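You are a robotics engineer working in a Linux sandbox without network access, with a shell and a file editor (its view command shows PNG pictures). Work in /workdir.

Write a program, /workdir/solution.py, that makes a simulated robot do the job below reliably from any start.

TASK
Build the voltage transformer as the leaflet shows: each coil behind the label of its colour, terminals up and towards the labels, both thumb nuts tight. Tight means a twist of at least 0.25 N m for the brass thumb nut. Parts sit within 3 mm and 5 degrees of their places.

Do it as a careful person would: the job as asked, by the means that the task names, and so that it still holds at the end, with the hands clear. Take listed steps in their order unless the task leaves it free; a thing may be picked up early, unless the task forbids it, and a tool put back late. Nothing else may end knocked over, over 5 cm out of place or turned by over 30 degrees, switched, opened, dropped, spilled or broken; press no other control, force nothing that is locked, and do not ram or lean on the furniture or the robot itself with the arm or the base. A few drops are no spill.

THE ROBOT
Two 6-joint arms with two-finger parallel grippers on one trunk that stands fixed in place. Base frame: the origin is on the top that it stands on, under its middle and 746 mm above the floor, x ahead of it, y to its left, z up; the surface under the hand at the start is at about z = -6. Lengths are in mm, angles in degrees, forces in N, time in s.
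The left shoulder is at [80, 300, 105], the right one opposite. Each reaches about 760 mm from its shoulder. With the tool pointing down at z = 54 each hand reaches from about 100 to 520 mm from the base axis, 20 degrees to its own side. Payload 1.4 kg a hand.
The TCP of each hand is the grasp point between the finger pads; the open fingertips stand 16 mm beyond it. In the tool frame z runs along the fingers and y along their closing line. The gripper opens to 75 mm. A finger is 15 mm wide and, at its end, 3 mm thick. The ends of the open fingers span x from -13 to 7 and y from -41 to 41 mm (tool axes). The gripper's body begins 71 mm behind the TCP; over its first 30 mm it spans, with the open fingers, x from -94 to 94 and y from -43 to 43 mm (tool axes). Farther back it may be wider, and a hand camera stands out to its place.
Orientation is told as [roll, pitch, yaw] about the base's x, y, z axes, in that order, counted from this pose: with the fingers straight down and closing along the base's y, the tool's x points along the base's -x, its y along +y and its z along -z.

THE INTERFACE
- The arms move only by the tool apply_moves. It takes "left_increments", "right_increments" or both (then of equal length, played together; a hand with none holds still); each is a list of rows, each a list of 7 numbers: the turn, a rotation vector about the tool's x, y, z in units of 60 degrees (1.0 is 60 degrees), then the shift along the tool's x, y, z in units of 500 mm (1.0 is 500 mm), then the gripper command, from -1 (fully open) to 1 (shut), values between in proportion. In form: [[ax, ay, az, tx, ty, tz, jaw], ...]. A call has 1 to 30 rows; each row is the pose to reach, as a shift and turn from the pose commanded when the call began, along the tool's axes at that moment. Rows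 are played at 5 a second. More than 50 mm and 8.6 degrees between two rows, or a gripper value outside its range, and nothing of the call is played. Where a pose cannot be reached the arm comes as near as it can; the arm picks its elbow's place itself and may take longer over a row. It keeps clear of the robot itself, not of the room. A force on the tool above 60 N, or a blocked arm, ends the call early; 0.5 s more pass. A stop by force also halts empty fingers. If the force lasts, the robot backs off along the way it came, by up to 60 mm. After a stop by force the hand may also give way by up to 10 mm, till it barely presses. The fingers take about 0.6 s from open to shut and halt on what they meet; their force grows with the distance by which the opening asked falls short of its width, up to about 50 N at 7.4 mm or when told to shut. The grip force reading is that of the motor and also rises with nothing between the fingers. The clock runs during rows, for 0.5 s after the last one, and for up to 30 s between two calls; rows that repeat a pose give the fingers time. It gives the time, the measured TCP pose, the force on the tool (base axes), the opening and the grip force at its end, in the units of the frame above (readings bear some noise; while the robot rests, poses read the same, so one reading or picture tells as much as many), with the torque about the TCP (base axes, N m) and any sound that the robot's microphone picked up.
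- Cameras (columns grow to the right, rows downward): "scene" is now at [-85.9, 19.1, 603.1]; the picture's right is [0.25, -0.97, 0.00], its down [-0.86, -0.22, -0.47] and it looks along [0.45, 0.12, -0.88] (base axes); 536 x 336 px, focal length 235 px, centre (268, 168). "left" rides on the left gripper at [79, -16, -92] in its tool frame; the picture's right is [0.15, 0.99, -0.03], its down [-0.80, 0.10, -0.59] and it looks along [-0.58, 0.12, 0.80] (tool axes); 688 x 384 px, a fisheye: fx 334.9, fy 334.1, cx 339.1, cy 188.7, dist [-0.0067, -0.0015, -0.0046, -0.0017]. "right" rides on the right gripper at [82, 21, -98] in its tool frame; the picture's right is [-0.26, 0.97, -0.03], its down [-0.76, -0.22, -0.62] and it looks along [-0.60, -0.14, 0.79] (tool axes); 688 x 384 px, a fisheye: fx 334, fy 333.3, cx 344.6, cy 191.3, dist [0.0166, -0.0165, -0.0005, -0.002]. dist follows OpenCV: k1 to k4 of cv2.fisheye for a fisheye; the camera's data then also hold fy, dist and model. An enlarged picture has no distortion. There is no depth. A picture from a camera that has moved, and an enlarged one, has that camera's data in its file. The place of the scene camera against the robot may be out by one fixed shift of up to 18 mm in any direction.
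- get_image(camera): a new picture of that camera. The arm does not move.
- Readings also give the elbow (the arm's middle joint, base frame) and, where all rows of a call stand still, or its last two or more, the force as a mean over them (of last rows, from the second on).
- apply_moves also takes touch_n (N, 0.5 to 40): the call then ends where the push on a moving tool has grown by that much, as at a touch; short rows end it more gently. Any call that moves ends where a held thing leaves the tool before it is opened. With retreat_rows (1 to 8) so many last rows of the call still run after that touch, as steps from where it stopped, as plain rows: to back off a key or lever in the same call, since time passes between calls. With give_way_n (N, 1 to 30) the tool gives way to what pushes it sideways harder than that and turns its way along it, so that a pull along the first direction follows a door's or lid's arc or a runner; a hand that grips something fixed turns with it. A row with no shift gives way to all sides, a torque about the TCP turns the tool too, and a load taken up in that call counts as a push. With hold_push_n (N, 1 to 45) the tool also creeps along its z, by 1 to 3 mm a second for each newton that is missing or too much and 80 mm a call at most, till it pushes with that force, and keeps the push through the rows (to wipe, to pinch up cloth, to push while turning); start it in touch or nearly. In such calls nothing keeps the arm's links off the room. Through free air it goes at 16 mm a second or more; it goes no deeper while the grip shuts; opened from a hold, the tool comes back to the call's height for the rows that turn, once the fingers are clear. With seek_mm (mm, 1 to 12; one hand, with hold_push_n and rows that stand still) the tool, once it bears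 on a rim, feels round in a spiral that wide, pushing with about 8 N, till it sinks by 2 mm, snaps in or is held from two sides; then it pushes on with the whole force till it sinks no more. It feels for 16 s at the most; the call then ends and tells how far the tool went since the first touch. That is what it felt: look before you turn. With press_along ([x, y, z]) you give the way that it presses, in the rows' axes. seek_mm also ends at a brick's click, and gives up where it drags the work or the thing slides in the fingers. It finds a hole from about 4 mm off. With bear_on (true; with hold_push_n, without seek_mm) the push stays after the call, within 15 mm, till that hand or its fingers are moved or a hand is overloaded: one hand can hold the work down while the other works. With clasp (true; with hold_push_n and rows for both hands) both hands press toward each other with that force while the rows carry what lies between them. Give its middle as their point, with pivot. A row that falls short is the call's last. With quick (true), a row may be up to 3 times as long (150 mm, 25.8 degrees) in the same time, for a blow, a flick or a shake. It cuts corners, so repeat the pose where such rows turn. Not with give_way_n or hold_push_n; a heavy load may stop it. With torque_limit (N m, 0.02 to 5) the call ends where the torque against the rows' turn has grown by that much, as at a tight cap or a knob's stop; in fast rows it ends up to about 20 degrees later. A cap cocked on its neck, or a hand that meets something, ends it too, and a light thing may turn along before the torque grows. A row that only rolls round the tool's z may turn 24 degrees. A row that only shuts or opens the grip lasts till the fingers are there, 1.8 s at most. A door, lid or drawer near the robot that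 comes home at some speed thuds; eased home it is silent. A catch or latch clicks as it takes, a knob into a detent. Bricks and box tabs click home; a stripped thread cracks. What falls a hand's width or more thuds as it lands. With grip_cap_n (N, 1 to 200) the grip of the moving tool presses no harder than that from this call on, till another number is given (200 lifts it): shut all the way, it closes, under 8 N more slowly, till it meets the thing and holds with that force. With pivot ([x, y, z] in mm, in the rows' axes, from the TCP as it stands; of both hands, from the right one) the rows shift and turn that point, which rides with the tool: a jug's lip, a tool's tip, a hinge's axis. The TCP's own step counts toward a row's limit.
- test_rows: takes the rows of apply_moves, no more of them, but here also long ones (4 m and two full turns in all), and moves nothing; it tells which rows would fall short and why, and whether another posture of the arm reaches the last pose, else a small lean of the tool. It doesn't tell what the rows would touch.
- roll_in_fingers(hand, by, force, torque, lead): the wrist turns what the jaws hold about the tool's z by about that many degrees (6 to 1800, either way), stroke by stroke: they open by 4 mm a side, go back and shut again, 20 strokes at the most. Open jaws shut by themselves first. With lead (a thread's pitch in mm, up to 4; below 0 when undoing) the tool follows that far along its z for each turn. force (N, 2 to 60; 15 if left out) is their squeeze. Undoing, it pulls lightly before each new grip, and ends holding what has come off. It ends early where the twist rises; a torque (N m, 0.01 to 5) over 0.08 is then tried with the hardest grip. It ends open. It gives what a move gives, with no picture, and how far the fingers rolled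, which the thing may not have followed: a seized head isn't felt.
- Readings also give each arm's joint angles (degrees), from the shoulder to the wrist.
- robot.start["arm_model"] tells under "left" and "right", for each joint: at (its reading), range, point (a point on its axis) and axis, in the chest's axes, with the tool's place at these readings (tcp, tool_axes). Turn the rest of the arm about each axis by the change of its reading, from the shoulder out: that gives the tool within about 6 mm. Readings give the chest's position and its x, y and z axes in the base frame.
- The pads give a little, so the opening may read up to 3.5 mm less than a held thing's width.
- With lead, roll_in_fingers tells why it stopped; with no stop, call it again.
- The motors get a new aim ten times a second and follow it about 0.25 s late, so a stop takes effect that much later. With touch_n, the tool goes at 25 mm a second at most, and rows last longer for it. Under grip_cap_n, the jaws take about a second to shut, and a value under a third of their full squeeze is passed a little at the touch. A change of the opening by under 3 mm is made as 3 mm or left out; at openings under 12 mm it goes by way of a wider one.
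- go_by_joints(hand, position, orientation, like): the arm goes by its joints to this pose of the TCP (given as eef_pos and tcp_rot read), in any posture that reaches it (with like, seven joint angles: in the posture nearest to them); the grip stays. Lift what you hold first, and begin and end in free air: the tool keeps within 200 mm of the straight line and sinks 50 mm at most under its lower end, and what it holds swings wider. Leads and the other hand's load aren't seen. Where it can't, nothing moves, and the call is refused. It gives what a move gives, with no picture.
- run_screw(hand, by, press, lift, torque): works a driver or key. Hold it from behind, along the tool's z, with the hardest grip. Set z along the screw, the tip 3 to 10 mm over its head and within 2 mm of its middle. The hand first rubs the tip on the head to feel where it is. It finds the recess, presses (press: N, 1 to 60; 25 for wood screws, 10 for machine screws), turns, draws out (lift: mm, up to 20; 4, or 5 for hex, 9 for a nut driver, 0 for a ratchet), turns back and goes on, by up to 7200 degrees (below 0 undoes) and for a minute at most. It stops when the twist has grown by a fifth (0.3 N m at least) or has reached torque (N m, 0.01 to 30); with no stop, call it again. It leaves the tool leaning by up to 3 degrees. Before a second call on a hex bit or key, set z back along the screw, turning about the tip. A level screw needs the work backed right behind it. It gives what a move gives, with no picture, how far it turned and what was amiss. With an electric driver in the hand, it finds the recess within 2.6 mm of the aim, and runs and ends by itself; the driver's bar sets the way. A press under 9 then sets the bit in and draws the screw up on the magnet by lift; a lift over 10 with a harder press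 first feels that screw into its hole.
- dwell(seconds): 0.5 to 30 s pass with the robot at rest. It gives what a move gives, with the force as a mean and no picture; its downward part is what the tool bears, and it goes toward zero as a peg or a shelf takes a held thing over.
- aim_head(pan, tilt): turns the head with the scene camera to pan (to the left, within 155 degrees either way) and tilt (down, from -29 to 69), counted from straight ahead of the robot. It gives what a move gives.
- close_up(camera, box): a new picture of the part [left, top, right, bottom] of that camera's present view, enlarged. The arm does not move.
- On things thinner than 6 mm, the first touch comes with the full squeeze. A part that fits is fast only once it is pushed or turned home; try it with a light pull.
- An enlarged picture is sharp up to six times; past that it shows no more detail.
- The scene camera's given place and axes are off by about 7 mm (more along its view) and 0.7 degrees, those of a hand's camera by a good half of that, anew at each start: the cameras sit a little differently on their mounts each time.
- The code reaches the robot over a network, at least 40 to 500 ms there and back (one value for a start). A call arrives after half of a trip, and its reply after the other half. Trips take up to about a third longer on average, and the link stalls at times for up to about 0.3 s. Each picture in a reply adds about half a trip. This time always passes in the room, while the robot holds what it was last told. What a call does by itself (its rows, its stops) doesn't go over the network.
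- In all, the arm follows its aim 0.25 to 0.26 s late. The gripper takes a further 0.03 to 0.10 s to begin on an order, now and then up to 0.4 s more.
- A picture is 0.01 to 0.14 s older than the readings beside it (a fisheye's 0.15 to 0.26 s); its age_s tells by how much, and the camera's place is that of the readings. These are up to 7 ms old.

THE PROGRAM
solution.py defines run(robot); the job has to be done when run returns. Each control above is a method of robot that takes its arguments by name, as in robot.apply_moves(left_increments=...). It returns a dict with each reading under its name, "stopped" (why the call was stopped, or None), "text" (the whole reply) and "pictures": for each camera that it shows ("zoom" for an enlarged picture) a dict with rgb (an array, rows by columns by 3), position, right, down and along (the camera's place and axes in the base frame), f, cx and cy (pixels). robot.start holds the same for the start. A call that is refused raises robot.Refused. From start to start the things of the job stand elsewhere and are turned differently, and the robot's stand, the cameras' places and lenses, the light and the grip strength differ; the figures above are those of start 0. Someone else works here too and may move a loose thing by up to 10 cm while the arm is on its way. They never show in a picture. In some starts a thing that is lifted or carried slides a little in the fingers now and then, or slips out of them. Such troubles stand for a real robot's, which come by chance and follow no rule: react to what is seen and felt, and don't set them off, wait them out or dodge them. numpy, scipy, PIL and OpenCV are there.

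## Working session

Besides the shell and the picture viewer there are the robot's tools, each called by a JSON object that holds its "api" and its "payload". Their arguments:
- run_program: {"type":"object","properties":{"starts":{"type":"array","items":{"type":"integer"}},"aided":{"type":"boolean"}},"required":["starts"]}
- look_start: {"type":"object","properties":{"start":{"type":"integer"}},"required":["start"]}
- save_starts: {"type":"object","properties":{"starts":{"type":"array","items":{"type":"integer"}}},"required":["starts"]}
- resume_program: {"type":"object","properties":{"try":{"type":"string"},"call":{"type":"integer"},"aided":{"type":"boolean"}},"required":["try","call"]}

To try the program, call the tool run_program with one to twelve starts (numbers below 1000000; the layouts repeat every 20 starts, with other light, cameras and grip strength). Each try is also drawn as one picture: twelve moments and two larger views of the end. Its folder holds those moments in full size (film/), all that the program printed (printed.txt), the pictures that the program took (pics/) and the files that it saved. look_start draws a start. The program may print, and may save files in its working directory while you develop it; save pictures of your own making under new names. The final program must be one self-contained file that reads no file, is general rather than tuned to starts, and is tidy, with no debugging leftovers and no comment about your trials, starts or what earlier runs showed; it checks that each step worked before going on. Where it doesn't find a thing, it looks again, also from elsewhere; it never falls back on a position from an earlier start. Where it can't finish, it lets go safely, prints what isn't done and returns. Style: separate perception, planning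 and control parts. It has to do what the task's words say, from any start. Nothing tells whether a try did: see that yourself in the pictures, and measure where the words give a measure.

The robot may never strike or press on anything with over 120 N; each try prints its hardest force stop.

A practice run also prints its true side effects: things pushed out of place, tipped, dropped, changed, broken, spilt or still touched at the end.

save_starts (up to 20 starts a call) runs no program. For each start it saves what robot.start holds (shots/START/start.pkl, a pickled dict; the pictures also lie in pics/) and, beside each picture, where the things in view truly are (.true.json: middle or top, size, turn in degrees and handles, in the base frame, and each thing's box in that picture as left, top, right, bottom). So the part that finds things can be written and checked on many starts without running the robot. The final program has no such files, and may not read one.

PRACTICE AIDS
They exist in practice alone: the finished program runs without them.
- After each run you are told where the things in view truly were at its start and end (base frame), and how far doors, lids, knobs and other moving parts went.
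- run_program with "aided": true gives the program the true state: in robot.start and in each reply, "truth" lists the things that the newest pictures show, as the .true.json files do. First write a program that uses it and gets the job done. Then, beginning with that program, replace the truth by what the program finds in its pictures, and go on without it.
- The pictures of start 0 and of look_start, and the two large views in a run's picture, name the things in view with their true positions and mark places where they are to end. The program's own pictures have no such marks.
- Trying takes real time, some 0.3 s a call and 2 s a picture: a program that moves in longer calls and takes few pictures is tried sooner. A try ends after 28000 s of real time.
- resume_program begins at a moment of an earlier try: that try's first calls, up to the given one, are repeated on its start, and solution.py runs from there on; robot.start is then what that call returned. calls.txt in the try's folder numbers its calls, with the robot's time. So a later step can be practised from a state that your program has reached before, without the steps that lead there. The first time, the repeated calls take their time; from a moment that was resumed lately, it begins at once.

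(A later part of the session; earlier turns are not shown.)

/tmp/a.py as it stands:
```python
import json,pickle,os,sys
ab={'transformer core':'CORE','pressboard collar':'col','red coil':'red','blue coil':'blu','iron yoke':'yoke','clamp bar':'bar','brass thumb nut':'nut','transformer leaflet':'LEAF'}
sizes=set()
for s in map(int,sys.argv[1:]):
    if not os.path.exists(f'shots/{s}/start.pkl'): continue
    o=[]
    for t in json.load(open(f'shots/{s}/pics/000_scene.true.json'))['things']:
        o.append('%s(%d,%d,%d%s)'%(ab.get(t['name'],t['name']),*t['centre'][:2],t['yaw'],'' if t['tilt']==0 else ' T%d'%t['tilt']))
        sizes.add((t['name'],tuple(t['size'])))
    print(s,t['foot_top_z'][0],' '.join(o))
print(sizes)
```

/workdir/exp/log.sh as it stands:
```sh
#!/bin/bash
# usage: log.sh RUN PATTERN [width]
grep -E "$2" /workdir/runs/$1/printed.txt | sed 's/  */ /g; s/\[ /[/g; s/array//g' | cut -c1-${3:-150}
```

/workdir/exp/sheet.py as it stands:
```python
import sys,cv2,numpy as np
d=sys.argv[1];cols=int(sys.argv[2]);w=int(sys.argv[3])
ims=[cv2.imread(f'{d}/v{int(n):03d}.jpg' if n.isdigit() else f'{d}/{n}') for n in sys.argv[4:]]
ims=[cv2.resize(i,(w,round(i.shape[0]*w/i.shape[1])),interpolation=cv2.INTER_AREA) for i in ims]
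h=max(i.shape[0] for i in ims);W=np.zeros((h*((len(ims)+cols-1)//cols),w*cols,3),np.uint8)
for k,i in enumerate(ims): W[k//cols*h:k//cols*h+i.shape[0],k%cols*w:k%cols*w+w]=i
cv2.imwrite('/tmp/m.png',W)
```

```bash
cd /workdir && python3 /tmp/a.py 0 1 2 3 4 5 6 7 8 9 10 11 12 13 14 15 16 18 19 20 21 22 23 24 25 26 27 28 29 30 31 32 33 34 36 38 39 52; cat exp/lib.py
```

```text
0 -6.0 CORE(281,62,142) col(575,327,-91) red(143,-97,-111) col(87,101,-153) blu(454,105,-15) yoke(441,237,-80) bar(-2,163,-172) nut(330,165,63) nut(55,-106,36) LEAF(482,-98,-141)
1 -8.0 CORE(180,-166,85) col(283,148,-67) red(430,58,-110) col(382,-49,175) blu(424,-181,110) yoke(91,-67,97) bar(540,-415,-34) nut(413,225,-115) nut(290,-372,41) LEAF(590,-112,-88)
2 0.0 CORE(405,-216,10) col(209,-292,-168) red(521,-313,-56) col(587,-426,-135) blu(318,-88,148) yoke(148,-149,63) bar(389,-514,-141) nut(87,14,77) nut(688,-352,-53) LEAF(576,-68,-47)
3 0.0 CORE(296,-214,-49) col(154,54,117) red(534,-231,8) col(253,-337,-157) blu(240,-24,-17) yoke(436,-131,-9) bar(427,-397,129) nut(75,-87,-101) nut(585,-396,55) LEAF(526,-7,-39)
4 -4.0 CORE(206,213,74) col(393,-173,-73) red(390,243,165) col(267,-115,31) blu(454,-29,-98) yoke(364,94,44) bar(141,-186,-57) nut(330,486,75) nut(422,85,132) LEAF(618,54,-100)
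5 -6.0 CORE(426,-184,-33) col(111,-134,-74) red(571,-283,175) col(256,-331,-64) blu(308,-5,-19) yoke(226,70,60) bar(505,-400,19) nut(119,72,178) nut(776,-347,61) LEAF(562,8,-33)
6 -5.0 CORE(215,43,2) col(170,185,156) red(320,159,-118) col(391,38,-158) blu(329,-185,-91) yoke(418,290,67) bar(223,-265,122) nut(222,271,139) nut(292,-375,-21) LEAF(607,103,-90)
7 -4.0 CORE(150,91,85) col(342,169,-12) red(299,268,174) col(287,-270,-47) blu(349,60,-75) yoke(320,360,-4) bar(337,-90,-82) nut(277,441,110) nut(300,-203,-67) LEAF(553,135,-91)
8 -3.0 CORE(368,-202,144) col(243,70,51) red(496,-371,-22) col(419,-579,51) blu(202,-103,-61) yoke(350,-2,97) bar(672,-408,-166) nut(93,16,-124) nut(570,-539,90) LEAF(573,-10,-47)
9 -4.0 CORE(385,-202,-39) col(454,-112,91) red(174,-83,8) col(282,-447,-103) blu(491,-319,-11) yoke(227,-278,12) bar(686,-213,-134) nut(247,51,-40) nut(579,-155,8) LEAF(530,54,-39)
10 -4.0 CORE(284,-348,-57) col(197,86,91) red(539,-296,131) col(478,-235,145) blu(398,-169,99) yoke(191,-114,-58) bar(487,-469,27) nut(261,23,-82) nut(695,-355,-1) LEAF(605,-6,-47)
11 -10.0 CORE(204,51,87) col(454,409,-152) red(336,148,51) col(153,-134,-65) blu(371,-184,-138) yoke(465,133,60) bar(229,-395,147) nut(303,284,-5) nut(371,-254,-30) LEAF(602,-15,-94)
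12 -4.0 CORE(627,12,-18) col(632,-183,112) red(273,-37,-179) col(147,-161,133) blu(458,-228,140) yoke(655,-331,148) bar(344,-150,72) nut(760,-167,-92) nut(91,32,-90) LEAF(368,-410,169)
13 -3.0 CORE(341,34,-149) col(276,171,-164) red(406,237,-120) col(133,83,-58) blu(258,-107,19) yoke(655,255,45) bar(96,-100,-50) nut(536,439,-54) nut(208,-148,55) LEAF(519,-98,-120)
14 -5.0 CORE(381,43,-154) col(564,173,26) red(175,51,-112) col(245,-69,-20) blu(454,296,-5) yoke(201,271,-61) bar(86,-163,-35) nut(608,405,13) nut(94,-54,-68) LEAF(536,-83,-133)
15 -9.0 CORE(419,75,26) col(726,298,19) red(593,84,-138) col(268,207,123) blu(269,-24,-128) yoke(365,289,-101) bar(149,0,-6) nut(715,135,-163) nut(193,-55,-16) LEAF(504,-132,-164)
16 -10.0 CORE(398,171,-77) col(253,10,4) red(604,186,-30) col(368,3,111) blu(189,165,-116) yoke(-6,158,-30) bar(448,-28,-127) nut(37,75,6) nut(778,289,28) LEAF(356,406,13)
18 -10.0 CORE(296,215,-177) col(199,354,-34) red(291,47,-91) col(379,-14,156) blu(455,204,-106) yoke(365,488,-83) bar(199,-173,-4) nut(490,376,-38) nut(291,-125,163) LEAF(637,232,-99)
19 -10.0 CORE(210,196,-139) col(461,414,-165) red(433,105,180) col(303,28,148) blu(520,240,-152) yoke(354,433,-47) bar(461,-3,6) nut(224,-134,-25) LEAF(652,106,-100)
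20 -6.0 CORE(281,62,142) col(575,327,-91) red(143,-97,-111) col(87,101,-153) blu(454,105,-15) yoke(441,237,-80) bar(-2,163,-172) nut(330,165,63) nut(55,-106,36) LEAF(483,-96,-141)
21 -8.0 CORE(180,-166,85) col(283,148,-67) red(430,58,-110) col(382,-49,175) blu(424,-181,110) yoke(91,-67,97) bar(540,-415,-34) nut(413,225,-115) nut(290,-372,41) LEAF(590,-112,-88)
22 0.0 CORE(405,-216,10) col(209,-292,-168) red(521,-313,-56) col(587,-426,-135) blu(318,-88,148) yoke(148,-149,63) bar(389,-514,-141) nut(87,14,77) nut(688,-352,-53) LEAF(576,-68,-47)
23 0.0 CORE(296,-214,-49) col(154,54,117) red(534,-231,8) col(253,-337,-157) blu(240,-24,-17) yoke(436,-131,-9) bar(427,-397,129) nut(75,-87,-101) nut(585,-396,55) LEAF(526,-7,-39)
24 -4.0 CORE(206,213,74) col(393,-173,-73) red(390,243,165) col(267,-115,31) blu(454,-29,-98) yoke(364,94,44) bar(141,-186,-57) nut(330,486,75) nut(422,85,132) LEAF(618,54,-100)
25 -6.0 CORE(426,-184,-33) col(111,-134,-74) red(571,-283,175) col(256,-331,-64) blu(308,-5,-19) yoke(226,70,60) bar(505,-400,19) nut(119,72,178) nut(776,-347,61) LEAF(560,14,-33)
26 -5.0 CORE(215,43,2) col(170,185,156) red(320,159,-118) col(391,38,-158) blu(329,-185,-91) yoke(418,290,67) bar(223,-265,122) nut(222,271,139) nut(292,-375,-21) LEAF(607,103,-90)
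27 -4.0 CORE(150,91,85) col(342,169,-12) red(299,268,174) col(287,-270,-47) blu(349,60,-75) yoke(320,360,-4) bar(337,-90,-82) nut(277,441,110) nut(300,-203,-67) LEAF(553,135,-91)
28 -3.0 CORE(368,-202,144) col(243,70,51) red(496,-371,-22) col(419,-579,51) blu(202,-103,-61) yoke(350,-2,97) bar(672,-408,-166) nut(93,16,-124) nut(570,-539,90) LEAF(573,-10,-47)
29 -4.0 CORE(385,-202,-39) col(454,-112,91) red(174,-83,8) col(282,-447,-103) blu(491,-319,-11) yoke(227,-278,12) bar(686,-213,-134) nut(247,51,-40) nut(579,-155,8) LEAF(530,54,-39)
30 -4.0 CORE(287,-357,-56) col(197,86,91) red(539,-296,131) col(478,-235,145) blu(398,-169,99) yoke(191,-114,-58) bar(487,-469,27) nut(261,23,-82) nut(695,-355,-1) LEAF(605,-6,-47)
31 -10.0 CORE(204,51,87) col(454,409,-152) red(336,148,51) col(153,-134,-65) blu(371,-184,-138) yoke(465,133,60) bar(229,-395,147) nut(303,284,-5) nut(371,-254,-30) LEAF(602,-15,-94)
32 -4.0 CORE(627,12,-18) col(632,-183,112) red(273,-37,-179) col(147,-161,133) blu(458,-228,140) yoke(655,-331,148) bar(344,-150,72) nut(760,-167,-92) nut(91,32,-90) LEAF(368,-410,169)
33 -3.0 CORE(341,34,-149) col(276,171,-164) red(406,237,-120) col(133,83,-58) blu(258,-107,19) yoke(655,255,45) bar(96,-100,-50) nut(536,439,-54) nut(208,-148,55) LEAF(519,-98,-120)
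34 -5.0 CORE(381,43,-154) col(564,173,26) red(175,51,-112) col(245,-69,-20) blu(454,296,-5) yoke(201,271,-61) bar(86,-163,-35) nut(608,405,13) nut(94,-54,-68) LEAF(534,-83,-133)
36 -10.0 CORE(398,171,-77) col(253,10,4) red(604,186,-30) col(368,3,111) blu(189,165,-116) yoke(-6,158,-30) bar(448,-28,-127) nut(37,75,6) nut(778,289,28) LEAF(356,406,13)
38 -10.0 CORE(296,215,-177) col(199,354,-34) red(291,47,-91) col(379,-14,156) blu(455,204,-106) yoke(365,488,-83) bar(199,-173,-4) nut(490,376,-38) nut(291,-125,163) LEAF(637,232,-99)
39 -10.0 CORE(210,196,-139) col(461,414,-165) red(433,105,180) col(303,28,148) blu(520,240,-152) yoke(354,433,-47) bar(461,-3,6) nut(224,-134,-25) LEAF(652,106,-100)
52 -4.0 CORE(627,12,-18) col(632,-183,112) red(273,-37,-179) col(147,-161,133) blu(458,-228,140) yoke(655,-331,148) bar(344,-150,72) nut(760,-167,-92) nut(91,32,-90) LEAF(368,-410,169)
{('blue coil', (56.0, 56.0, 62.0)), ('transformer core', (190.0, 110.0, 150.0)), ('pressboard collar', (54.0, 54.0, 9.0)), ('transformer leaflet', (420.0, 193.0, 265.0)), ('red coil', (56.0, 56.0, 62.0)), ('brass thumb nut', (26.0, 26.0, 13.0)), ('iron yoke', (98.0, 28.0, 26.0)), ('clamp bar', (112.0, 26.0, 9.0))}
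import sys,pickle,glob,time,os
for f in sorted(glob.glob('/workdir/src/*.py')): exec(compile(open(f).read(),f,'exec'))
np.set_printoptions(precision=2,suppress=True,linewidth=200,legacy="1.25")
def dots(img,px,col=(255,0,255),r=14):
    for u,v in px:
        if abs(u)<5000 and abs(v)<5000: cv2.circle(img,(int(u*16),int(v*16)),r,col,-1,cv2.LINE_AA,4)
    return img
def tile(ims,cols,fn,size=None):
    h=max(i.shape[0] for i in ims);w=max(i.shape[1] for i in ims)
    W=np.zeros((h*((len(ims)+cols-1)//cols),w*cols,3),np.uint8)
    for k,i in enumerate(ims): W[k//cols*h:k//cols*h+i.shape[0],k%cols*w:k%cols*w+i.shape[1]]=i
    if size: W=cv2.resize(W,None,fx=size/W.shape[1],fy=size/W.shape[1],interpolation=cv2.INTER_AREA)
    cv2.imwrite(fn,W[...,::-1])
def true_pose(t): return shift(*t['centre'][:2],t['foot_top_z'][0])@turn(Z*t['yaw'])
```

{"api": "run_program", "payload": {"starts": [7,4,1], "aided": true}}

```text
start 7: the program ran to its end; ended at 358 s after 185 calls; force stops 0; side effects: wv nut1 on the floor; picture: runs/013_start7/film.png
truly, at the start (base frame, mm): transformer core middle [150.0, 91.0, 71.0], turned 85.0 degrees; pressboard collar middle [342.0, 169.0, 1.0], turned -12.0 degrees; red coil middle [299.0, 268.0, 27.0], turned 174.0 degrees; pressboard collar middle [287.0, -270.0, 1.0], turned -47.0 degrees; blue coil middle [349.0, 60.0, 27.0], turned -75.0 degrees; iron yoke middle [320.0, 360.0, 9.0], turned -4.0 degrees; clamp bar middle [337.0, -90.0, 1.0], turned -82.0 degrees; brass thumb nut middle [277.0, 441.0, 3.0], turned 110.0 degrees; brass thumb nut middle [300.0, -203.0, 3.0], turned -67.0 degrees; transformer leaflet middle [553.0, 135.0, 129.0], turned -91.0 degrees
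truly, at the end (base frame, mm): transformer core middle [150.0, 91.0, 71.0], turned 85.0 degrees; pressboard collar middle [342.0, 169.0, 1.0], turned -12.0 degrees; red coil middle [299.0, 268.0, 27.0], turned 174.0 degrees; pressboard collar middle [287.0, -270.0, 1.0], turned -47.0 degrees; blue coil middle [349.0, 60.0, 27.0], turned -75.0 degrees; iron yoke middle [149.0, 91.0, 111.0], turned -95.0 degrees; clamp bar middle [150.0, 91.0, 129.0], turned -95.0 degrees; brass thumb nut middle [277.0, 441.0, 3.0], turned 110.0 degrees; transformer leaflet middle [553.0, 135.0, 129.0], turned -91.0 degrees
.2] M [-0.01, 0.05, -0.04] w 0.0 10.6 []
272s turned lag [-2.39 -0.35  1.27] dq [-0.18  0.05 -0.28  0.6  -0.55 -0.72] F [-3.8, 0.2, -4.4] M [0.03, -0.07, 0.07] w 0.0 10.4 []
  [96] follow core left sup 0.93 n 469 col 0.48 d [ 0.08 -0.14 -0.15  0.2   0.93 -0.41]
      miss [ 0.08 -0.14 -0.15  0.2   0.93 -0.41] chi 0
  [97] inspect thumb nut left sup 0.36 n 92 col 0.00 d [-0.87  0.61 -0.01  0.14  0.03 -0.29]
274s free (True, False) [  -1.07   -3.04 -119.03    3.87   -6.59   14.3 ]
277s back lag [0.55 1.48 1.18] dq [-0.16  0.24 -0.41  0.92  0.57  1.18] F [1.9, 3.2, -5.1] M [-0.04, 0.05, -0.07] w 38.1 0.1 []
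  [98] follow core left sup 0.83 n 512 col 0.58 d [-0.09  0.07 -0.14 -0.18 -0.2   0.51]
      miss [-0.09  0.07 -0.14 -0.18 -0.2   0.51] chi 0
  [99] inspect thumb nut left sup 0.40 n 90 col 0.00 d [0.22 1.21 0.03 1.07 0.49 2.24]
278s free (True, False) [  -1.07   -3.04 -119.03    3.87   -6.59   14.3 ]
280s shut lag [0.35 0.98 0.88] dq [-0.14 -0.06 -0.13  0.42  0.4   0.65] F [0.0, 1.1, -1.6] M [-0.05, 0.08, -0.09] w 0.0 0.0 []
282s turned lag [-1.98 -1.01  0.48] dq [-0.19  0.08 -0.09  0.28 -0.58 -0.75] F [-4.0, 0.4, -5.1] M [0.04, -0.08, 0.06] w 0.0 0.0 []
  [100] follow core left sup 0.92 n 467 col 0.49 d [ 0.07 -0.06  0.1   0.19  0.36 -0.06]
      miss [ 0.07 -0.06  0.1   0.19  0.36 -0.06] chi 0
  [101] inspect thumb nut left sup 0.36 n 95 col 0.00 d [-0.37 -0.05 -0.01  0.15  0.5   2.05]
285s free (True, False) [  -1.07   -3.04 -119.03    3.87   -6.59   14.3 ]
288s back lag [1.45 0.96 1.43] dq [-0.02 -0.01 -0.23  0.43  0.63  0.66] F [1.4, 3.4, -4.0] M [-0.06, 0.07, -0.1] w 38.1 0.0 []
  [102] follow core left sup 0.83 n 515 col 0.57 d [-0.06  0.03  0.    0.08 -0.53  0.26]
      miss [-0.06  0.03  0.    0.08 -0.53  0.26] chi 0
  [103] inspect thumb nut left sup 0.37 n 97 col 0.00 d [ 1.61 -0.05  0.05  0.38 -0.1   0.5 ]
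289s free (True, False) [  -1.07   -3.04 -119.03    3.87   -6.59   14.3 ]
291s shut lag [1.25 0.76 1.33] dq [-0.09 -0.   -0.21  0.38  0.62  0.62] F [1.0, -0.3, -1.9] M [-0.02, 0.05, -0.03] w 0.0 10.5 []
294s turned lag [-1.55 -0.77  0.77] dq [ 0.06  0.25 -0.26  0.5  -0.72 -0.89] F [-3.4, -0.6, -4.5] M [0.05, -0.07, 0.1] w 0.0 10.3 []
  [104] follow core left sup 0.92 n 470 col 0.49 d [ 0.1  -0.07  0.02  0.05  0.19 -0.39]
      miss [ 0.1  -0.07  0.02  0.05  0.19 -0.39] chi 0
  [105] inspect thumb nut left sup 0.35 n 97 col 0.00 d [-1.02 -0.48 -0.04  0.05 -0.29 -0.08]
296s free (True, False) [  -1.07   -3.04 -119.03    3.87   -6.59   14.3 ]

start 4: the program crashed; ended at 157 s after 170 calls; force stops 0; side effects: wv yoke is still touched; picture: runs/013_start4/film.png
truly, at the start (base frame, mm): transformer core middle [206.0, 213.0, 71.0], turned 74.0 degrees; pressboard collar middle [393.0, -173.0, 0.0], turned -73.0 degrees; red coil middle [390.0, 243.0, 27.0], turned 165.0 degrees; pressboard collar middle [267.0, -115.0, 0.0], turned 31.0 degrees; blue coil middle [454.0, -29.0, 27.0], turned -98.0 degrees; iron yoke middle [364.0, 94.0, 9.0], turned 44.0 degrees; clamp bar middle [141.0, -186.0, 0.0], turned -57.0 degrees; brass thumb nut middle [330.0, 486.0, 2.0], turned 75.0 degrees; brass thumb nut middle [422.0, 85.0, 2.0], turned 132.0 degrees; transformer leaflet middle [618.0, 54.0, 129.0], turned -100.0 degrees
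truly, at the end (base frame, mm): transformer core middle [206.0, 213.0, 71.0], turned 74.0 degrees; red coil middle [390.0, 243.0, 27.0], turned 165.0 degrees; pressboard collar middle [267.0, -115.0, 0.0], turned 31.0 degrees; blue coil middle [454.0, -29.0, 27.0], turned -98.0 degrees; iron yoke middle [206.0, 213.0, 113.0], turned 73.0 degrees; clamp bar middle [141.0, -186.0, 0.0], turned -57.0 degrees; brass thumb nut middle [330.0, 486.0, 2.0], turned 75.0 degrees; brass thumb nut middle [422.0, 85.0, 2.0], turned 132.0 degrees; transformer leaflet middle [618.0, 54.0, 129.0], turned -100.0 degrees
miss [ 0.06 -0.02  0.11 -0.1   0.39  0.15] chi 0
  [128] inspect yoke right sup 0.98 n 47 col 0.85 d [ 0.01  0.18 -0.03 -0.07 -0.04 -0.15]
229s lower [ 0.08  0.2   0.06 -0.12 -0.05  4.5 ] mouth -43.5 lag [-0.22  0.26 -5.5 ] lead [ 0.31 -0.12 -1.55  0.9  -0.69 -0.02] [2.1, 6.1, -1.0]
  [129] follow core right sup 0.93 n 107 col 0.32 d [ 0.04  0.01  0.05 -0.13  0.08  0.45]
      miss [ 0.04  0.01  0.05 -0.13  0.08  0.45] chi 0
  [130] inspect yoke right sup 1.00 n 47 col 0.84 d [ 0.01  0.02 -0.01  0.03 -0.02 -0.03]
231s lower [ 0.07  0.25  0.01 -0.03 -0.09  3.9 ] mouth -44.1 lag [ 0.    0.17 -5.  ] lead [ 0.34 -0.18 -1.38  0.68 -0.77 -0.03] [2.9, 9.3, -1.7]
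  [131] follow core right sup 0.91 n 109 col 0.31 d [ 0.05 -0.02  0.02  0.16 -0.12  0.3 ]
      miss [ 0.05 -0.02  0.02  0.16 -0.12  0.3 ] chi 0
  [132] inspect yoke right sup 1.00 n 47 col 0.83 d [ 0.01 -0.04 -0.   -0.03  0.01  0.03]
234s lower [-0.28  0.17 -0.17  0.02  0.17  3.05] mouth -45.0 lag [ 0.34 -0.22 -3.99] lead [ 0.24 -0.28 -1.18  0.47 -0.52 -0.03] [1.8, 6.6, -3.7]
  [133] follow core right sup 0.91 n 109 col 0.31 d [0.03 0.01 0.03 0.21 0.05 0.09]
      miss [0.03 0.01 0.03 0.21 0.05 0.09] chi 0
  [134] inspect yoke right sup 1.00 n 47 col 0.83 d [ 0.01 -0.02  0.    0.01  0.01  0.02]
237s lower [-0.28  0.17 -0.17  0.11  0.22  3.18] mouth -44.8 lag [ 0.18 -0.26 -3.95] lead [ 0.14 -0.39 -0.96  0.25 -0.26 -0.01] [-0.8, -6.3, -8.9]
  [135] follow core right sup 0.93 n 109 col 0.31 d [ 0.03  0.04  0.01  0.02  0.01 -0.01]
      miss [ 0.03  0.04  0.01  0.02  0.01 -0.01] chi 0
  [136] inspect yoke right sup 1.00 n 47 col 0.82 d [-0.04  0.03  0.01 -0.02 -0.   -0.03]
Traceback (most recent call last):
  File "solution.py", line 1768, in run
    for kind,x,z in ((YOKE,0,102),(BAR,0,128),(NUT,35,137)): f.fit(kind,shift(x,0,z))
                                                             ~~~~~^^^^^^^^^^^^^^^^^^^
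  File "solution.py", line 1710, in fit
    self.put_on(part, route[0])
    ~~~~~~~~~~~^^^^^^^^^^^^^^^^
  File "solution.py", line 1690, in put_on
    self.lower(part, seat, mouth, hold.short_by)
    ~~~~~~~~~~^^^^^^^^^^^^^^^^^^^^^^^^^^^^^^^^^^
  File "solution.py", line 1681, in lower
    raise Setback(f"the {part.kind.name} doesn't go on")
<run_path>.Setback: the yoke doesn't go on

start 1: the program ran to its end; ended at 326 s after 201 calls; force stops 0; side effects: none; picture: runs/013_start1/film.png
truly, at the start (base frame, mm): transformer core middle [180.0, -166.0, 67.0], turned 85.0 degrees; pressboard collar middle [283.0, 148.0, -4.0], turned -67.0 degrees; red coil middle [430.0, 58.0, 23.0], turned -110.0 degrees; pressboard collar middle [382.0, -49.0, -4.0], turned 175.0 degrees; blue coil middle [424.0, -181.0, 23.0], turned 110.0 degrees; iron yoke middle [91.0, -67.0, 5.0], turned 97.0 degrees; clamp bar middle [540.0, -415.0, -4.0], turned -34.0 degrees; brass thumb nut middle [413.0, 225.0, -2.0], turned -115.0 degrees; brass thumb nut middle [290.0, -372.0, -2.0], turned 41.0 degrees; transformer leaflet middle [590.0, -112.0, 124.0], turned -88.0 degrees
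truly, at the end (base frame, mm): transformer core middle [180.0, -166.0, 67.0], turned 85.0 degrees; pressboard collar middle [283.0, 148.0, -4.0], turned -67.0 degrees; red coil middle [430.0, 58.0, 23.0], turned -110.0 degrees; pressboard collar middle [382.0, -49.0, -4.0], turned 175.0 degrees; blue coil middle [424.0, -181.0, 23.0], turned 110.0 degrees; iron yoke middle [180.0, -165.0, 107.0], turned 86.0 degrees; clamp bar middle [179.0, -165.0, 124.0], turned 86.0 degrees; brass thumb nut middle [8.0, -76.0, -2.0], turned -1.0 degrees; brass thumb nut middle [290.0, -372.0, -2.0], turned 41.0 degrees; transformer leaflet middle [590.0, -112.0, 124.0], turned -88.0 degrees
3, -0.03] w 0.0 1.8 []
260s turned lag [-1.44 -0.44 -0.03] dq [ 0.05  0.42 -0.49  0.68 -0.77 -0.96] F [-6.7, 8.6, -5.4] M [0.01, -0.06, 0.06] w 0.0 2.1 []
  [118] follow core left sup 0.87 n 492 col 0.38 d [-0.02 -0.06 -0.08 -0.04  0.44  0.06]
      miss [-0.02 -0.06 -0.08 -0.04  0.44  0.06] chi 0
  [119] inspect thumb nut left sup 0.40 n 99 col 0.06 d [-0.81  0.22 -0.01  0.11  0.32 -5.5 ]
262s free (True, False) [  -1.19    0.12 -119.05   -1.68    0.63   16.46]
265s back lag [ 1.12  1.06 -0.14] dq [ 0.02  0.29 -0.41  0.72  0.48  0.68] F [0.4, 9.0, -5.1] M [-0.03, 0.05, -0.1] w 38.1 0.1 []
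  [120] follow core left sup 0.93 n 350 col 0.24 d [ 0.06 -0.03 -0.04  0.05  0.13  0.11]
      miss [ 0.06 -0.03 -0.04  0.05  0.13  0.11] chi 0
  [121] inspect thumb nut left sup 0.45 n 95 col 0.01 d [ 0.34  0.23  0.   -0.56 -0.44  3.75]
266s free (True, False) [  -1.19    0.12 -119.05   -1.68    0.63   16.46]
268s shut lag [ 0.62  1.76 -0.64] dq [ 0.04 -0.13  0.3   0.17  0.22  0.3 ] F [-0.1, -2.2, 1.9] M [0.03, -0.01, -0.04] w 0.0 39.5 []
271s turned lag [-0.93  0.46 -0.46] dq [ 0.18  0.19 -0.02  0.47 -0.81 -0.98] F [-7.3, 8.7, -4.7] M [0.01, -0.06, 0.09] w 0.0 39.9 []
  [122] follow core left sup 0.88 n 489 col 0.37 d [-0.02 -0.05 -0.09 -0.16  0.57  0.22]
      miss [-0.02 -0.05 -0.09 -0.16  0.57  0.22] chi 0
  [123] inspect thumb nut left sup 0.38 n 99 col 0.09 d [ 1.23  0.67  0.01  0.01 -0.04 -7.34]
273s free (True, False) [  -1.19    0.12 -119.05   -1.68    0.63   16.46]
276s back lag [0.65 1.18 0.31] dq [-0.02  0.15 -0.3   0.67  0.45  0.82] F [1.2, 8.9, -3.6] M [-0.01, 0.01, -0.09] w 38.1 0.0 []
  [124] follow core left sup 0.93 n 349 col 0.25 d [-0.    0.04 -0.05 -0.14 -0.09 -0.02]
      miss [-0.    0.04 -0.05 -0.14 -0.09 -0.02] chi 0
  [125] inspect thumb nut left sup 0.53 n 95 col 0.00 d [-1.42 -0.33 -0.01  0.05  0.06  4.01]
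277s free (True, False) [  -1.19    0.12 -119.05   -1.68    0.63   16.46]
279s shut lag [ 1.05 -0.02  0.91] dq [ 0.08  0.11 -0.33  0.28  0.21  0.4 ] F [0.6, -3.5, 3.3] M [0.07, 0.09, -0.11] w 0.0 10.0 []
281s turned lag [-0.65 -0.27  0.98] dq [ 0.12  0.54 -0.95  1.02 -0.67 -0.94] F [-6.0, 7.9, -4.9] M [0.01, -0.02, 0.11] w 0.0 9.4 []
  [126] follow core left sup 0.87 n 495 col 0.38 d [ 0.05 -0.03 -0.12 -0.36  0.55  0.02]
      miss [ 0.05 -0.03 -0.12 -0.36  0.55  0.02] chi 0
  [127] inspect thumb nut left sup 0.45 n 98 col 0.06 d [-0.45  0.65 -0.01  0.09  0.59 -6.05]
284s free (True, False) [  -1.19    0.12 -119.05   -1.68    0.63   16.46]
```

```bash
cd /workdir && for r in 013_start7 013_start1; do echo $r; awk '/route thumb/{f=1} f' runs/$r/printed.txt | grep -v "miss\|follow core" | sed 's/  */ /g; s/\[ /[/g; s/array//g' | cut -c1-190 | head -34; done; exp/log.sh 013_start4 "lower|route" 170 | head -30
```

```text
013_start7
133s route thumb nut 1.8 14 [('left', ([303., -201.]), 30, 0.3, 0), ('left', ([154., 126.]), 30, 1.6, 0)]
 [47] follow thumb nut left sup 0.92 n 106 col 0.89 d [-0.25 0.09 0.06 -0.02 0.05 5.04]
 [48] follow thumb nut left sup 1.00 n 106 col 0.86 d [0.16 0.19 -0.09 -2.8 -0.61 -0.2 ]
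148s width 23.0 56.9
 [49] inspect thumb nut left sup 0.97 n 68 col 0.92 d [0.01 1.01 -0. -2.77 -0.11 -1.49]
153s route thumb nut 1.4 1 [('left', ([154., 126.]), 31, 1.4, 0)]
 [51] inspect thumb nut left sup 0.96 n 68 col 1.00 d [-0.03 -0.16 0. 0.12 0.05 0.02]
 [53] inspect thumb nut left sup 0.91 n 68 col 0.99 d [-0.32 0.18 0. 0.1 -0.12 -0.09]
162s lower [-0.52 0.37 -0.49 -1.26 0.21 23.57] mouth 10.6 lag [0.83 -0.82 0.97] lead [-0.09 0.32 -0.39 0.39 0.28 0.8 ] [-1.4, -3.3, 1.6]
 [55] inspect thumb nut left sup 0.90 n 68 col 0.99 d [-0.2 -0.14 -0. 0.11 -0.04 -0.02]
164s lower [0.2 0.52 -0.05 -1.41 1.74 16.5 ] mouth 3.5 lag [1.16 -1.69 -0.1 ] lead [-0.25 0.27 -0.24 0.05 0.66 1.04] [-0.6, -0.3, 2.1]
 [57] inspect thumb nut left sup 0.90 n 68 col 1.00 d [-0.04 -0.01 -0. 0.11 0.03 -0.02]
167s lower [0.09 0.4 0.09 -0.63 0.64 15.91] mouth 2.9 lag [0.42 -0.69 -1. ] lead [-0.39 0.2 0.01 -0.23 0.89 1.1 ] [-0.9, 0.0, 2.9]
 [59] inspect thumb nut left sup 0.84 n 68 col 0.99 d [0.16 0.06 0. -0.02 0.03 -0.02]
169s lower [0.33 0.19 0.15 0.02 0.77 15.76] mouth 2.8 lag [0.37 -0.37 -0.76] lead [-0.37 0.12 0.19 -0.45 0.92 1.13] [-0.1, 0.4, 2.7]
 [61] inspect thumb nut left sup 0.88 n 68 col 0.99 d [-0.18 -0.03 -0. 0.02 -0.05 0.02]
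173s lower [-0.3 -0.85 -0.05 0.38 1.12 13.3 ] mouth 0.3 lag [-0.16 -1.48 -2.65] lead [-0.05 0.4 -0.06 -0.49 0.43 0.84] [-2.0, 1.4, 14.9]
 [63] inspect thumb nut left sup 0.90 n 68 col 0.99 d [-0.07 -0.02 -0. -0.04 -0.01 0.01]
176s lower [0.14 -0.77 -0.09 0.5 0.75 13.27] mouth 0.3 lag [-0.72 -0.66 -2.65] lead [0.2 0.41 -0.15 -0.57 -0.07 0.6 ] [-1.9, 3.2, 9.2]
 [65] inspect thumb nut left sup 0.93 n 68 col 0.99 d [-0.15 0.03 0. 0.02 -0.02 0.01]
180s nut rests [0.05 -0.49 0.24 1.44 0.33 13.38] [-1.42 -0.23 -3.25]
190s turned lag [-1.6 5.47 -2.38] dq [-0.15 0.04 0.1 1.41 0.93 -1.07] F [-1.8, -0.9, 5.6] M [0.11, -0.03, 0.09] w 23.0 56.9 []
 [67] inspect thumb nut left sup 0.96 n 68 col 0.33 d [0.63 -0.54 -0.01 -0.04 0.16 -0.04]
191s held (True, True) [-1.01 -2.91 -119. 3.93 -6.2 13.94]
 [69] inspect thumb nut left sup 0.38 n 106 col 0.11 d [-0.71 0.8 0. 0.17 0.09 0.11]
196s free (True, False) [-1.07 -3.04 -119.03 3.87 -6.59 14.3 ]
199s back lag [1.16 1.39 0.89] dq [-0.05 -0.09 -0.07 0.42 0.6 0.74] F [0.8, 1.9, -4.3] M [-0.04, 0.08, -0.07] w 38.1 0.0 []
 [71] inspect thumb nut left sup 0.44 n 99 col 0.03 d [-0.99 0.37 -0.02 0.12 -0.06 1.16]
200s free (True, False) [-1.07 -3.04 -119.03 3.87 -6.59 14.3 ]
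203s shut lag [1.66 1.09 -0.01] dq [0.17 -0. 0.06 0.16 0.47 0.46] F [1.2, -2.6, 2.6] M [0.0, 0.06, -0.1] w 0.0 3.6 []
206s turned lag [-1.18 0.28 0.35] dq [0.45 0.05 -0.03 0.54 -0.88 -1.23] F [-3.1, 1.8, -4.3] M [0.04, -0.06, 0.07] w 0.0 4.7 []
 [73] inspect thumb nut left sup 0.37 n 98 col 0.00 d [0.09 -0.63 -0.01 -0.03 -0.25 0.57]
208s free (True, False) [-1.07 -3.04 -119.03 3.87 -6.59 14.3 ]
211s back lag [2.11 -0.03 -0.07] dq [0.19 0.16 0.01 -0. 0.54 0.69] F [1.3, 2.9, -3.7] M [-0.08, 0.09, -0.07] w 38.1 0.1 []
013_start1
141s route thumb nut 2.3 57 [('left', ([408., 229.]), 42, 0.5, 0), ('left', ([179., -127.]), 42, 1.9, 0)]
 [71] follow thumb nut left sup 0.99 n 107 col 0.88 d [0.4 0.17 0.01 -0.38 0.28 0.07]
 [72] follow thumb nut left sup 1.00 n 100 col 0.89 d [0.2 0.15 -0.05 -0.16 -0.74 -0.45]
150s width 24.3 52.0
 [73] inspect thumb nut left sup 1.00 n 65 col 0.44 d [-0.11 0.18 0. 0.41 -0.25 -0.36]
154s route thumb nut 1.5 1 [('left', ([179., -127.]), 42, 1.5, 0)]
 [75] inspect thumb nut left sup 0.92 n 64 col 0.79 d [-0.03 0.04 0. 0.07 0.03 -0. ]
 [77] inspect thumb nut left sup 0.95 n 64 col 0.87 d [-0.15 0.01 0. 0.25 -0.07 -0.06]
163s lower [-0.28 0.11 -0.17 -1.21 0.32 25.5 ] mouth 12.5 lag [0.76 -1.2 -0.53] lead [-0.01 0.37 -0.6 -0.12 0.62 0.4 ] [0.3, -0.6, 2.2]
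 [79] inspect thumb nut left sup 0.94 n 64 col 0.85 d [0.15 -0.01 -0. 0. 0.07 0.01]
165s lower [-0.06 0.1 -0.13 -0.21 -0.97 16.13] mouth 3.1 lag [0.22 1. 0.79] lead [-0.03 0.34 -0.66 0.07 0.76 0.44] [0.2, 9.5, -5.1]
 [81] inspect thumb nut left sup 0.97 n 64 col 0.83 d [0.02 0.04 0. -0.23 -0. 0.01]
167s lower [-0.03 0.11 -0.05 0.06 -0.67 16.32] mouth 3.3 lag [-0.43 0.39 -1.56] lead [-0.09 0.25 -0.3 -0.15 0.85 0.5 ] [-0.2, 1.0, 0.9]
 [83] inspect thumb nut left sup 0.92 n 64 col 0.76 d [-0.01 -0.01 -0. 0.16 -0.04 0.02]
170s lower [0.09 -1.25 0.26 3.11 -0.21 13.37] mouth 0.4 lag [-1.77 0.87 -3.02] lead [0.03 0.33 -0.68 0.4 0.13 0.55] [-1.0, -5.1, 8.4]
 [85] inspect thumb nut left sup 0.91 n 64 col 0.75 d [0.03 0.12 0. -0.04 0.03 -0.01]
174s lower [0. -1.06 0.48 3.05 -0.38 13.38] mouth 0.4 lag [-2.74 1.22 -3.32] lead [0.07 0.35 -0.95 0.92 -0.57 0.42] [-0.8, 3.1, 0.0]
 [87] inspect thumb nut left sup 0.97 n 64 col 0.77 d [0.02 0.09 0. 0.08 0.02 -0.03]
177s nut rests [-0.05 -0.75 0.45 3.06 -0.48 13.38] [-2.28 1.26 -3.26]
184s turned lag [2.1 -0.61 -3.27] dq [0.14 0.33 0.15 -0.06 0.09 -1.51] F [-6.6, 7.4, -4.8] M [0.07, -0.06, 0.08] w 24.3 52.3 []
 [89] inspect thumb nut left sup 1.00 n 64 col 0.50 d [0.04 -0.27 -0. -0.08 0.07 0.03]
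185s held (True, True) [-1.14 0.04 -118.89 -1.01 0.51 16.26]
 [91] inspect thumb nut left sup 0.27 n 95 col 0.00 d [0.17 0.08 0. 0.08 0.61 5.53]
189s free (True, False) [-1.19 0.12 -119.05 -1.68 0.63 16.46]
191s back lag [0.64 0.88 0.06] dq [-0.1 0.41 -0.62 0.92 0.65 0.74] F [1.1, 8.1, -3.2] M [-0.06, 0.06, -0.05] w 38.4 0.1 []
 [93] inspect thumb nut left sup 0.48 n 95 col 0.00 d [0.31 -0.03 0. 0.14 0.12 4.01]
192s free (True, False) [-1.19 0.12 -119.05 -1.68 0.63 16.46]
194s shut lag [0.14 0.58 -0.14] dq [-0.05 0.01 0.03 0.18 0.27 0.42] F [-0.3, 9.8, -3.6] M [-0.02, 0.05, -0.03] w 0.0 0.0 []
197s turned lag [-1.36 0.43 0.26] dq [0.14 0.2 -0.2 0.6 -0.83 -0.8 ] F [-6.3, 7.6, -4.9] M [0.01, -0.08, 0.06] w 0.0 0.1 []
 [95] inspect thumb nut left sup 0.51 n 99 col 0.09 d [0.01 1.7 -0.01 0.27 -0.32 -8.51]
199s free (True, False) [-1.19 0.12 -119.05 -1.68 0.63 16.46]
202s back lag [1.26 0.33 0.38] dq [0.06 0.47 -0.81 0.91 0.39 0.77] F [1.3, 9.6, -4.5] M [-0.02, 0.05, -0.03] w 38.1 0.0 []
 [97] inspect thumb nut left sup 0.55 n 95 col 0.01 d [1.13 1.31 0. -0.63 -0.55 3.08]
203s free (True, False) [-1.19 0.12 -119.05 -1.68 0.63 16.46]
40s route yoke 2.2 10 [('right', ([358., 93.]), 48, 1.1, 0), ('right', ([200., 214.]), 48, 1.0, 0)]
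55s route yoke 0.5 1 [('right', ([200., 213.]), 49, 0.5, 0)]
64s lower [0.17 -0.55 -0.29 -2. -1.53 61.03] mouth 13.0 lag [-0.29 3.02 -0.49] lead [0.09 0.19 -0.88 -2. 0.25 0.41] [-3.9, -11.0, -10.4]
67s lower [0.18 0.06 -0.04 -0.89 -0.55 53.39] mouth 5.4 lag [0.38 0.78 -0.96] lead [0.09 0.16 -0.61 -2.4 0.22 0.48] [-0.6, -2.6, -3.2]
70s lower [0.17 0.14 -0.15 -0.83 -0.11 50. ] mouth 2.0 lag [0.23 0.66 0.15] lead [0.1 0.17 -0.59 -2.54 0.21 0.57] [2.1, 3.6, 0.1]
73s lower [0.23 0.09 -0.06 -0.3 0.25 49.87] mouth 1.9 lag [0.46 0.19 0.42] lead [0.09 0.15 -0.56 -2.63 0.16 0.67] [-0.8, -8.2, -5.8]
76s lower [-0.05 -0.23 0.27 0.99 0.8 46.31] mouth -1.7 lag [0.61 -1.21 -1.36] lead [0.04 0.09 -0.55 -2.48 0.12 0.54] [1.4, 2.4, -0.9]
79s lower [-0.01 -0.19 0.29 0.78 0.69 42.35] mouth -5.7 lag [0.02 -0.94 0.76] lead [0.04 0.08 -0.61 -2.26 0.02 0.4 ] [2.1, 4.2, -0.9]
82s lower [-0.01 -0.11 0.2 0.83 0.49 34.7 ] mouth -13.3 lag [0.22 -0.83 -0.33] lead [0.03 0.02 -0.56 -2.19 -0.06 0.33] [1.2, 5.2, -0.1]
84s lower [-0.02 -0.13 0.22 0.74 0.34 27.54] mouth -20.5 lag [0. -0.66 -0.83] lead [0.04 -0.02 -0.55 -2.1 -0.15 0.23] [1.7, 4.9, -1.0]
86s lower [-0.03 -0.14 0.23 0.69 0.3 21.09] mouth -26.9 lag [0.08 -0.62 -1.53] lead [0.04 -0.04 -0.56 -1.98 -0.24 0.13] [1.3, 2.7, -1.2]
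89s lower [-0.05 -0.25 0.25 0.85 0.12 14.62] mouth -33.4 lag [-0.24 -0.66 -1.53] lead [0.07 -0.03 -0.67 -1.74 -0.34 0. ] [2.6, 6.1, -1.1]
93s lower [-0.15 -0.35 0.25 0.32 0.73 11.29] mouth -36.7 lag [0.45 -0.53 -4.24] lead [0. -0.02 -0.73 -1.6 -0.26 -0.07] [-0.7, -3.2, -2.8]
96s lower [-0.1 -0.28 0.36 0.27 0.69 7.78] mouth -40.2 lag [0.52 -0.37 -4.34] lead [-0.02 0.06 -0.94 -1.31 -0.35 -0.22] [0.0, 0.6, -0.2]
99s lower [-0.06 0.01 0.35 0.13 0.56 3.78] mouth -44.2 lag [-0.92 0.17 -4.04] lead [0.05 0.08 -1. -1.22 -0.44 -0.38] [0.7, 1.1, -1.8]
102s lower [-0.02 0.14 0.22 0.33 0.75 2.85] mouth -45.2 lag [0.19 -0.6 -3.79] lead [0.04 -0.04 -0.79 -1.38 -0.49 -0.42] [-2.2, -5.5, -2.6]
105s lower [-0.01 0.13 0.24 0.29 0.79 2.89] mouth -45.1 lag [0.4 -0.5 -3.76] lead [0.03 -0.15 -0.58 -1.56 -0.57 -0.51] [-2.9, -9.8, -6.3]
108s lower [-0.01 -0.42 0.18 0.93 0.61 2.47] mouth -45.5 lag [-0.06 -0.57 -3.21] lead [0.04 -0.06 -0.84 -1.16 -0.63 -0.56] [0.4, 6.2, 2.9]
111s lower [-0.05 -0.38 0.05 0.62 0.34 2.67] mouth -45.3 lag [0.05 -0.58 -3.22] lead [0.01 -0.05 -0.94 -0.94 -0.59 -0.58] [-3.1, -9.3, -6.7]
114s lower [-0.03 -0.24 0.06 0.46 0.34 2.55] mouth -45.4 lag [0.18 -0.42 -3.41] lead [-0.02 0.07 -1.25 -0.52 -0.56 -0.6 ] [-2.1, -10.3, -6.8]
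117s lower [-0.05 -0.22 -0.02 0.69 0.24 2.67] mouth -45.3 lag [0.01 -0.6 -3.28] lead [-0.05 0.04 -1.27 -0.4 -0.49 -0.61] [-2.4, -10.5, -7.1]
120s lower [0.24 0.07 -0.24 0.46 0.08 2.95] mouth -45.1 lag [-0.35 -0.4 -3.71] lead [-0.02 -0.05 -1.11 -0.5 -0.51 -0.43] [-3.3, -9.5, -6.8]
123s lower [0.24 0.28 -0.27 0.56 0.02 3.12] mouth -44.9 lag [-0.25 -0.5 -3.87] lead [0.01 -0.24 -0.73 -0.85 -0.54 -0.24] [-1.1, -3.1, -3.4]
127s lower [0.19 -0.01 -0.3 0.72 0.1 2.87] mouth -45.1 lag [0.54 -0.74 -3.73] lead [-0.04 -0.31 -0.63 -0.87 -0.45 -0.04] [1.2, 7.9, 1.0]
130s lower [0.21 -0.01 -0.25 0.87 0.05 2.83] mouth -45.2 lag [-0.68 -0.74 -3.5 ] lead [-0. -0.43 -0.46 -0.92 -0.43 0.14] [-2.3, -6.1, -3.9]
133s lower [0.24 0.02 -0.29 0.76 0.06 2.86] mouth -45.1 lag [-0.07 -0.66 -3.76] lead [-0. -0.52 -0.34 -0.95 -0.41 0.34] [0.4, 4.8, -0.3]
136s lower [0.23 -0.23 -0.24 0.68 0.05 2.82] mouth -45.2 lag [-0.35 -0.46 -3.69] lead [0.02 -0.51 -0.41 -0.78 -0.39 0.54] [1.2, 9.8, 0.5]
139s lower [0.25 -0.22 -0.16 0.76 0.05 2.78] mouth -45.2 lag [-0.21 -0.52 -3.56] lead [0.06 -0.49 -0.53 -0.55 -0.45 0.67] [2.4, 10.4, 0.5]
142s lower [-0.01 -0.19 0.04 0.81 -0.05 2.72] mouth -45.3 lag [0.67 -0.99 -3.52] lead [0. -0.51 -0.57 -0.36 -0.47 0.65] [-0.3, 2.1, -4.2]
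145s lower [0.01 -0.13 0. 0.69 -0.15 2.71] mouth -45.3 lag [0.32 -0.64 -3.65] lead [-0.02 -0.51 -0.65 -0.18 -0.51 0.6 ] [1.5, 5.7, -3.4]
```

```bash
cd /workdir && ls runs/013_start4 runs/013_start4/film | head -30 | tr '\n' ' '; ls runs/013_start4/film; python3 exp/sheet.py runs/013_start7 3 500 55 61 65 67 69 71; cp /tmp/m.png /tmp/m1.png
```

```text
runs/013_start4: calls.txt film film.png pics printed.txt solution.py v001.jpg v002.jpg v003.jpg v004.jpg v005.jpg v006.jpg v007.jpg v008.jpg v009.jpg v010.jpg v011.jpg v012.jpg v013.jpg v014.jpg v015.jpg v016.jpg v017.jpg v018.jpg v019.jpg v020.jpg v021.jpg v022.jpg v023.jpg 00_0s.png
01_5s.png
02_17s.png
03_31s.png
04_48s.png
05_61s.png
06_79s.png
07_90s.png
08_109s.png
09_121s.png
10_145s.png
11_157s.png
```

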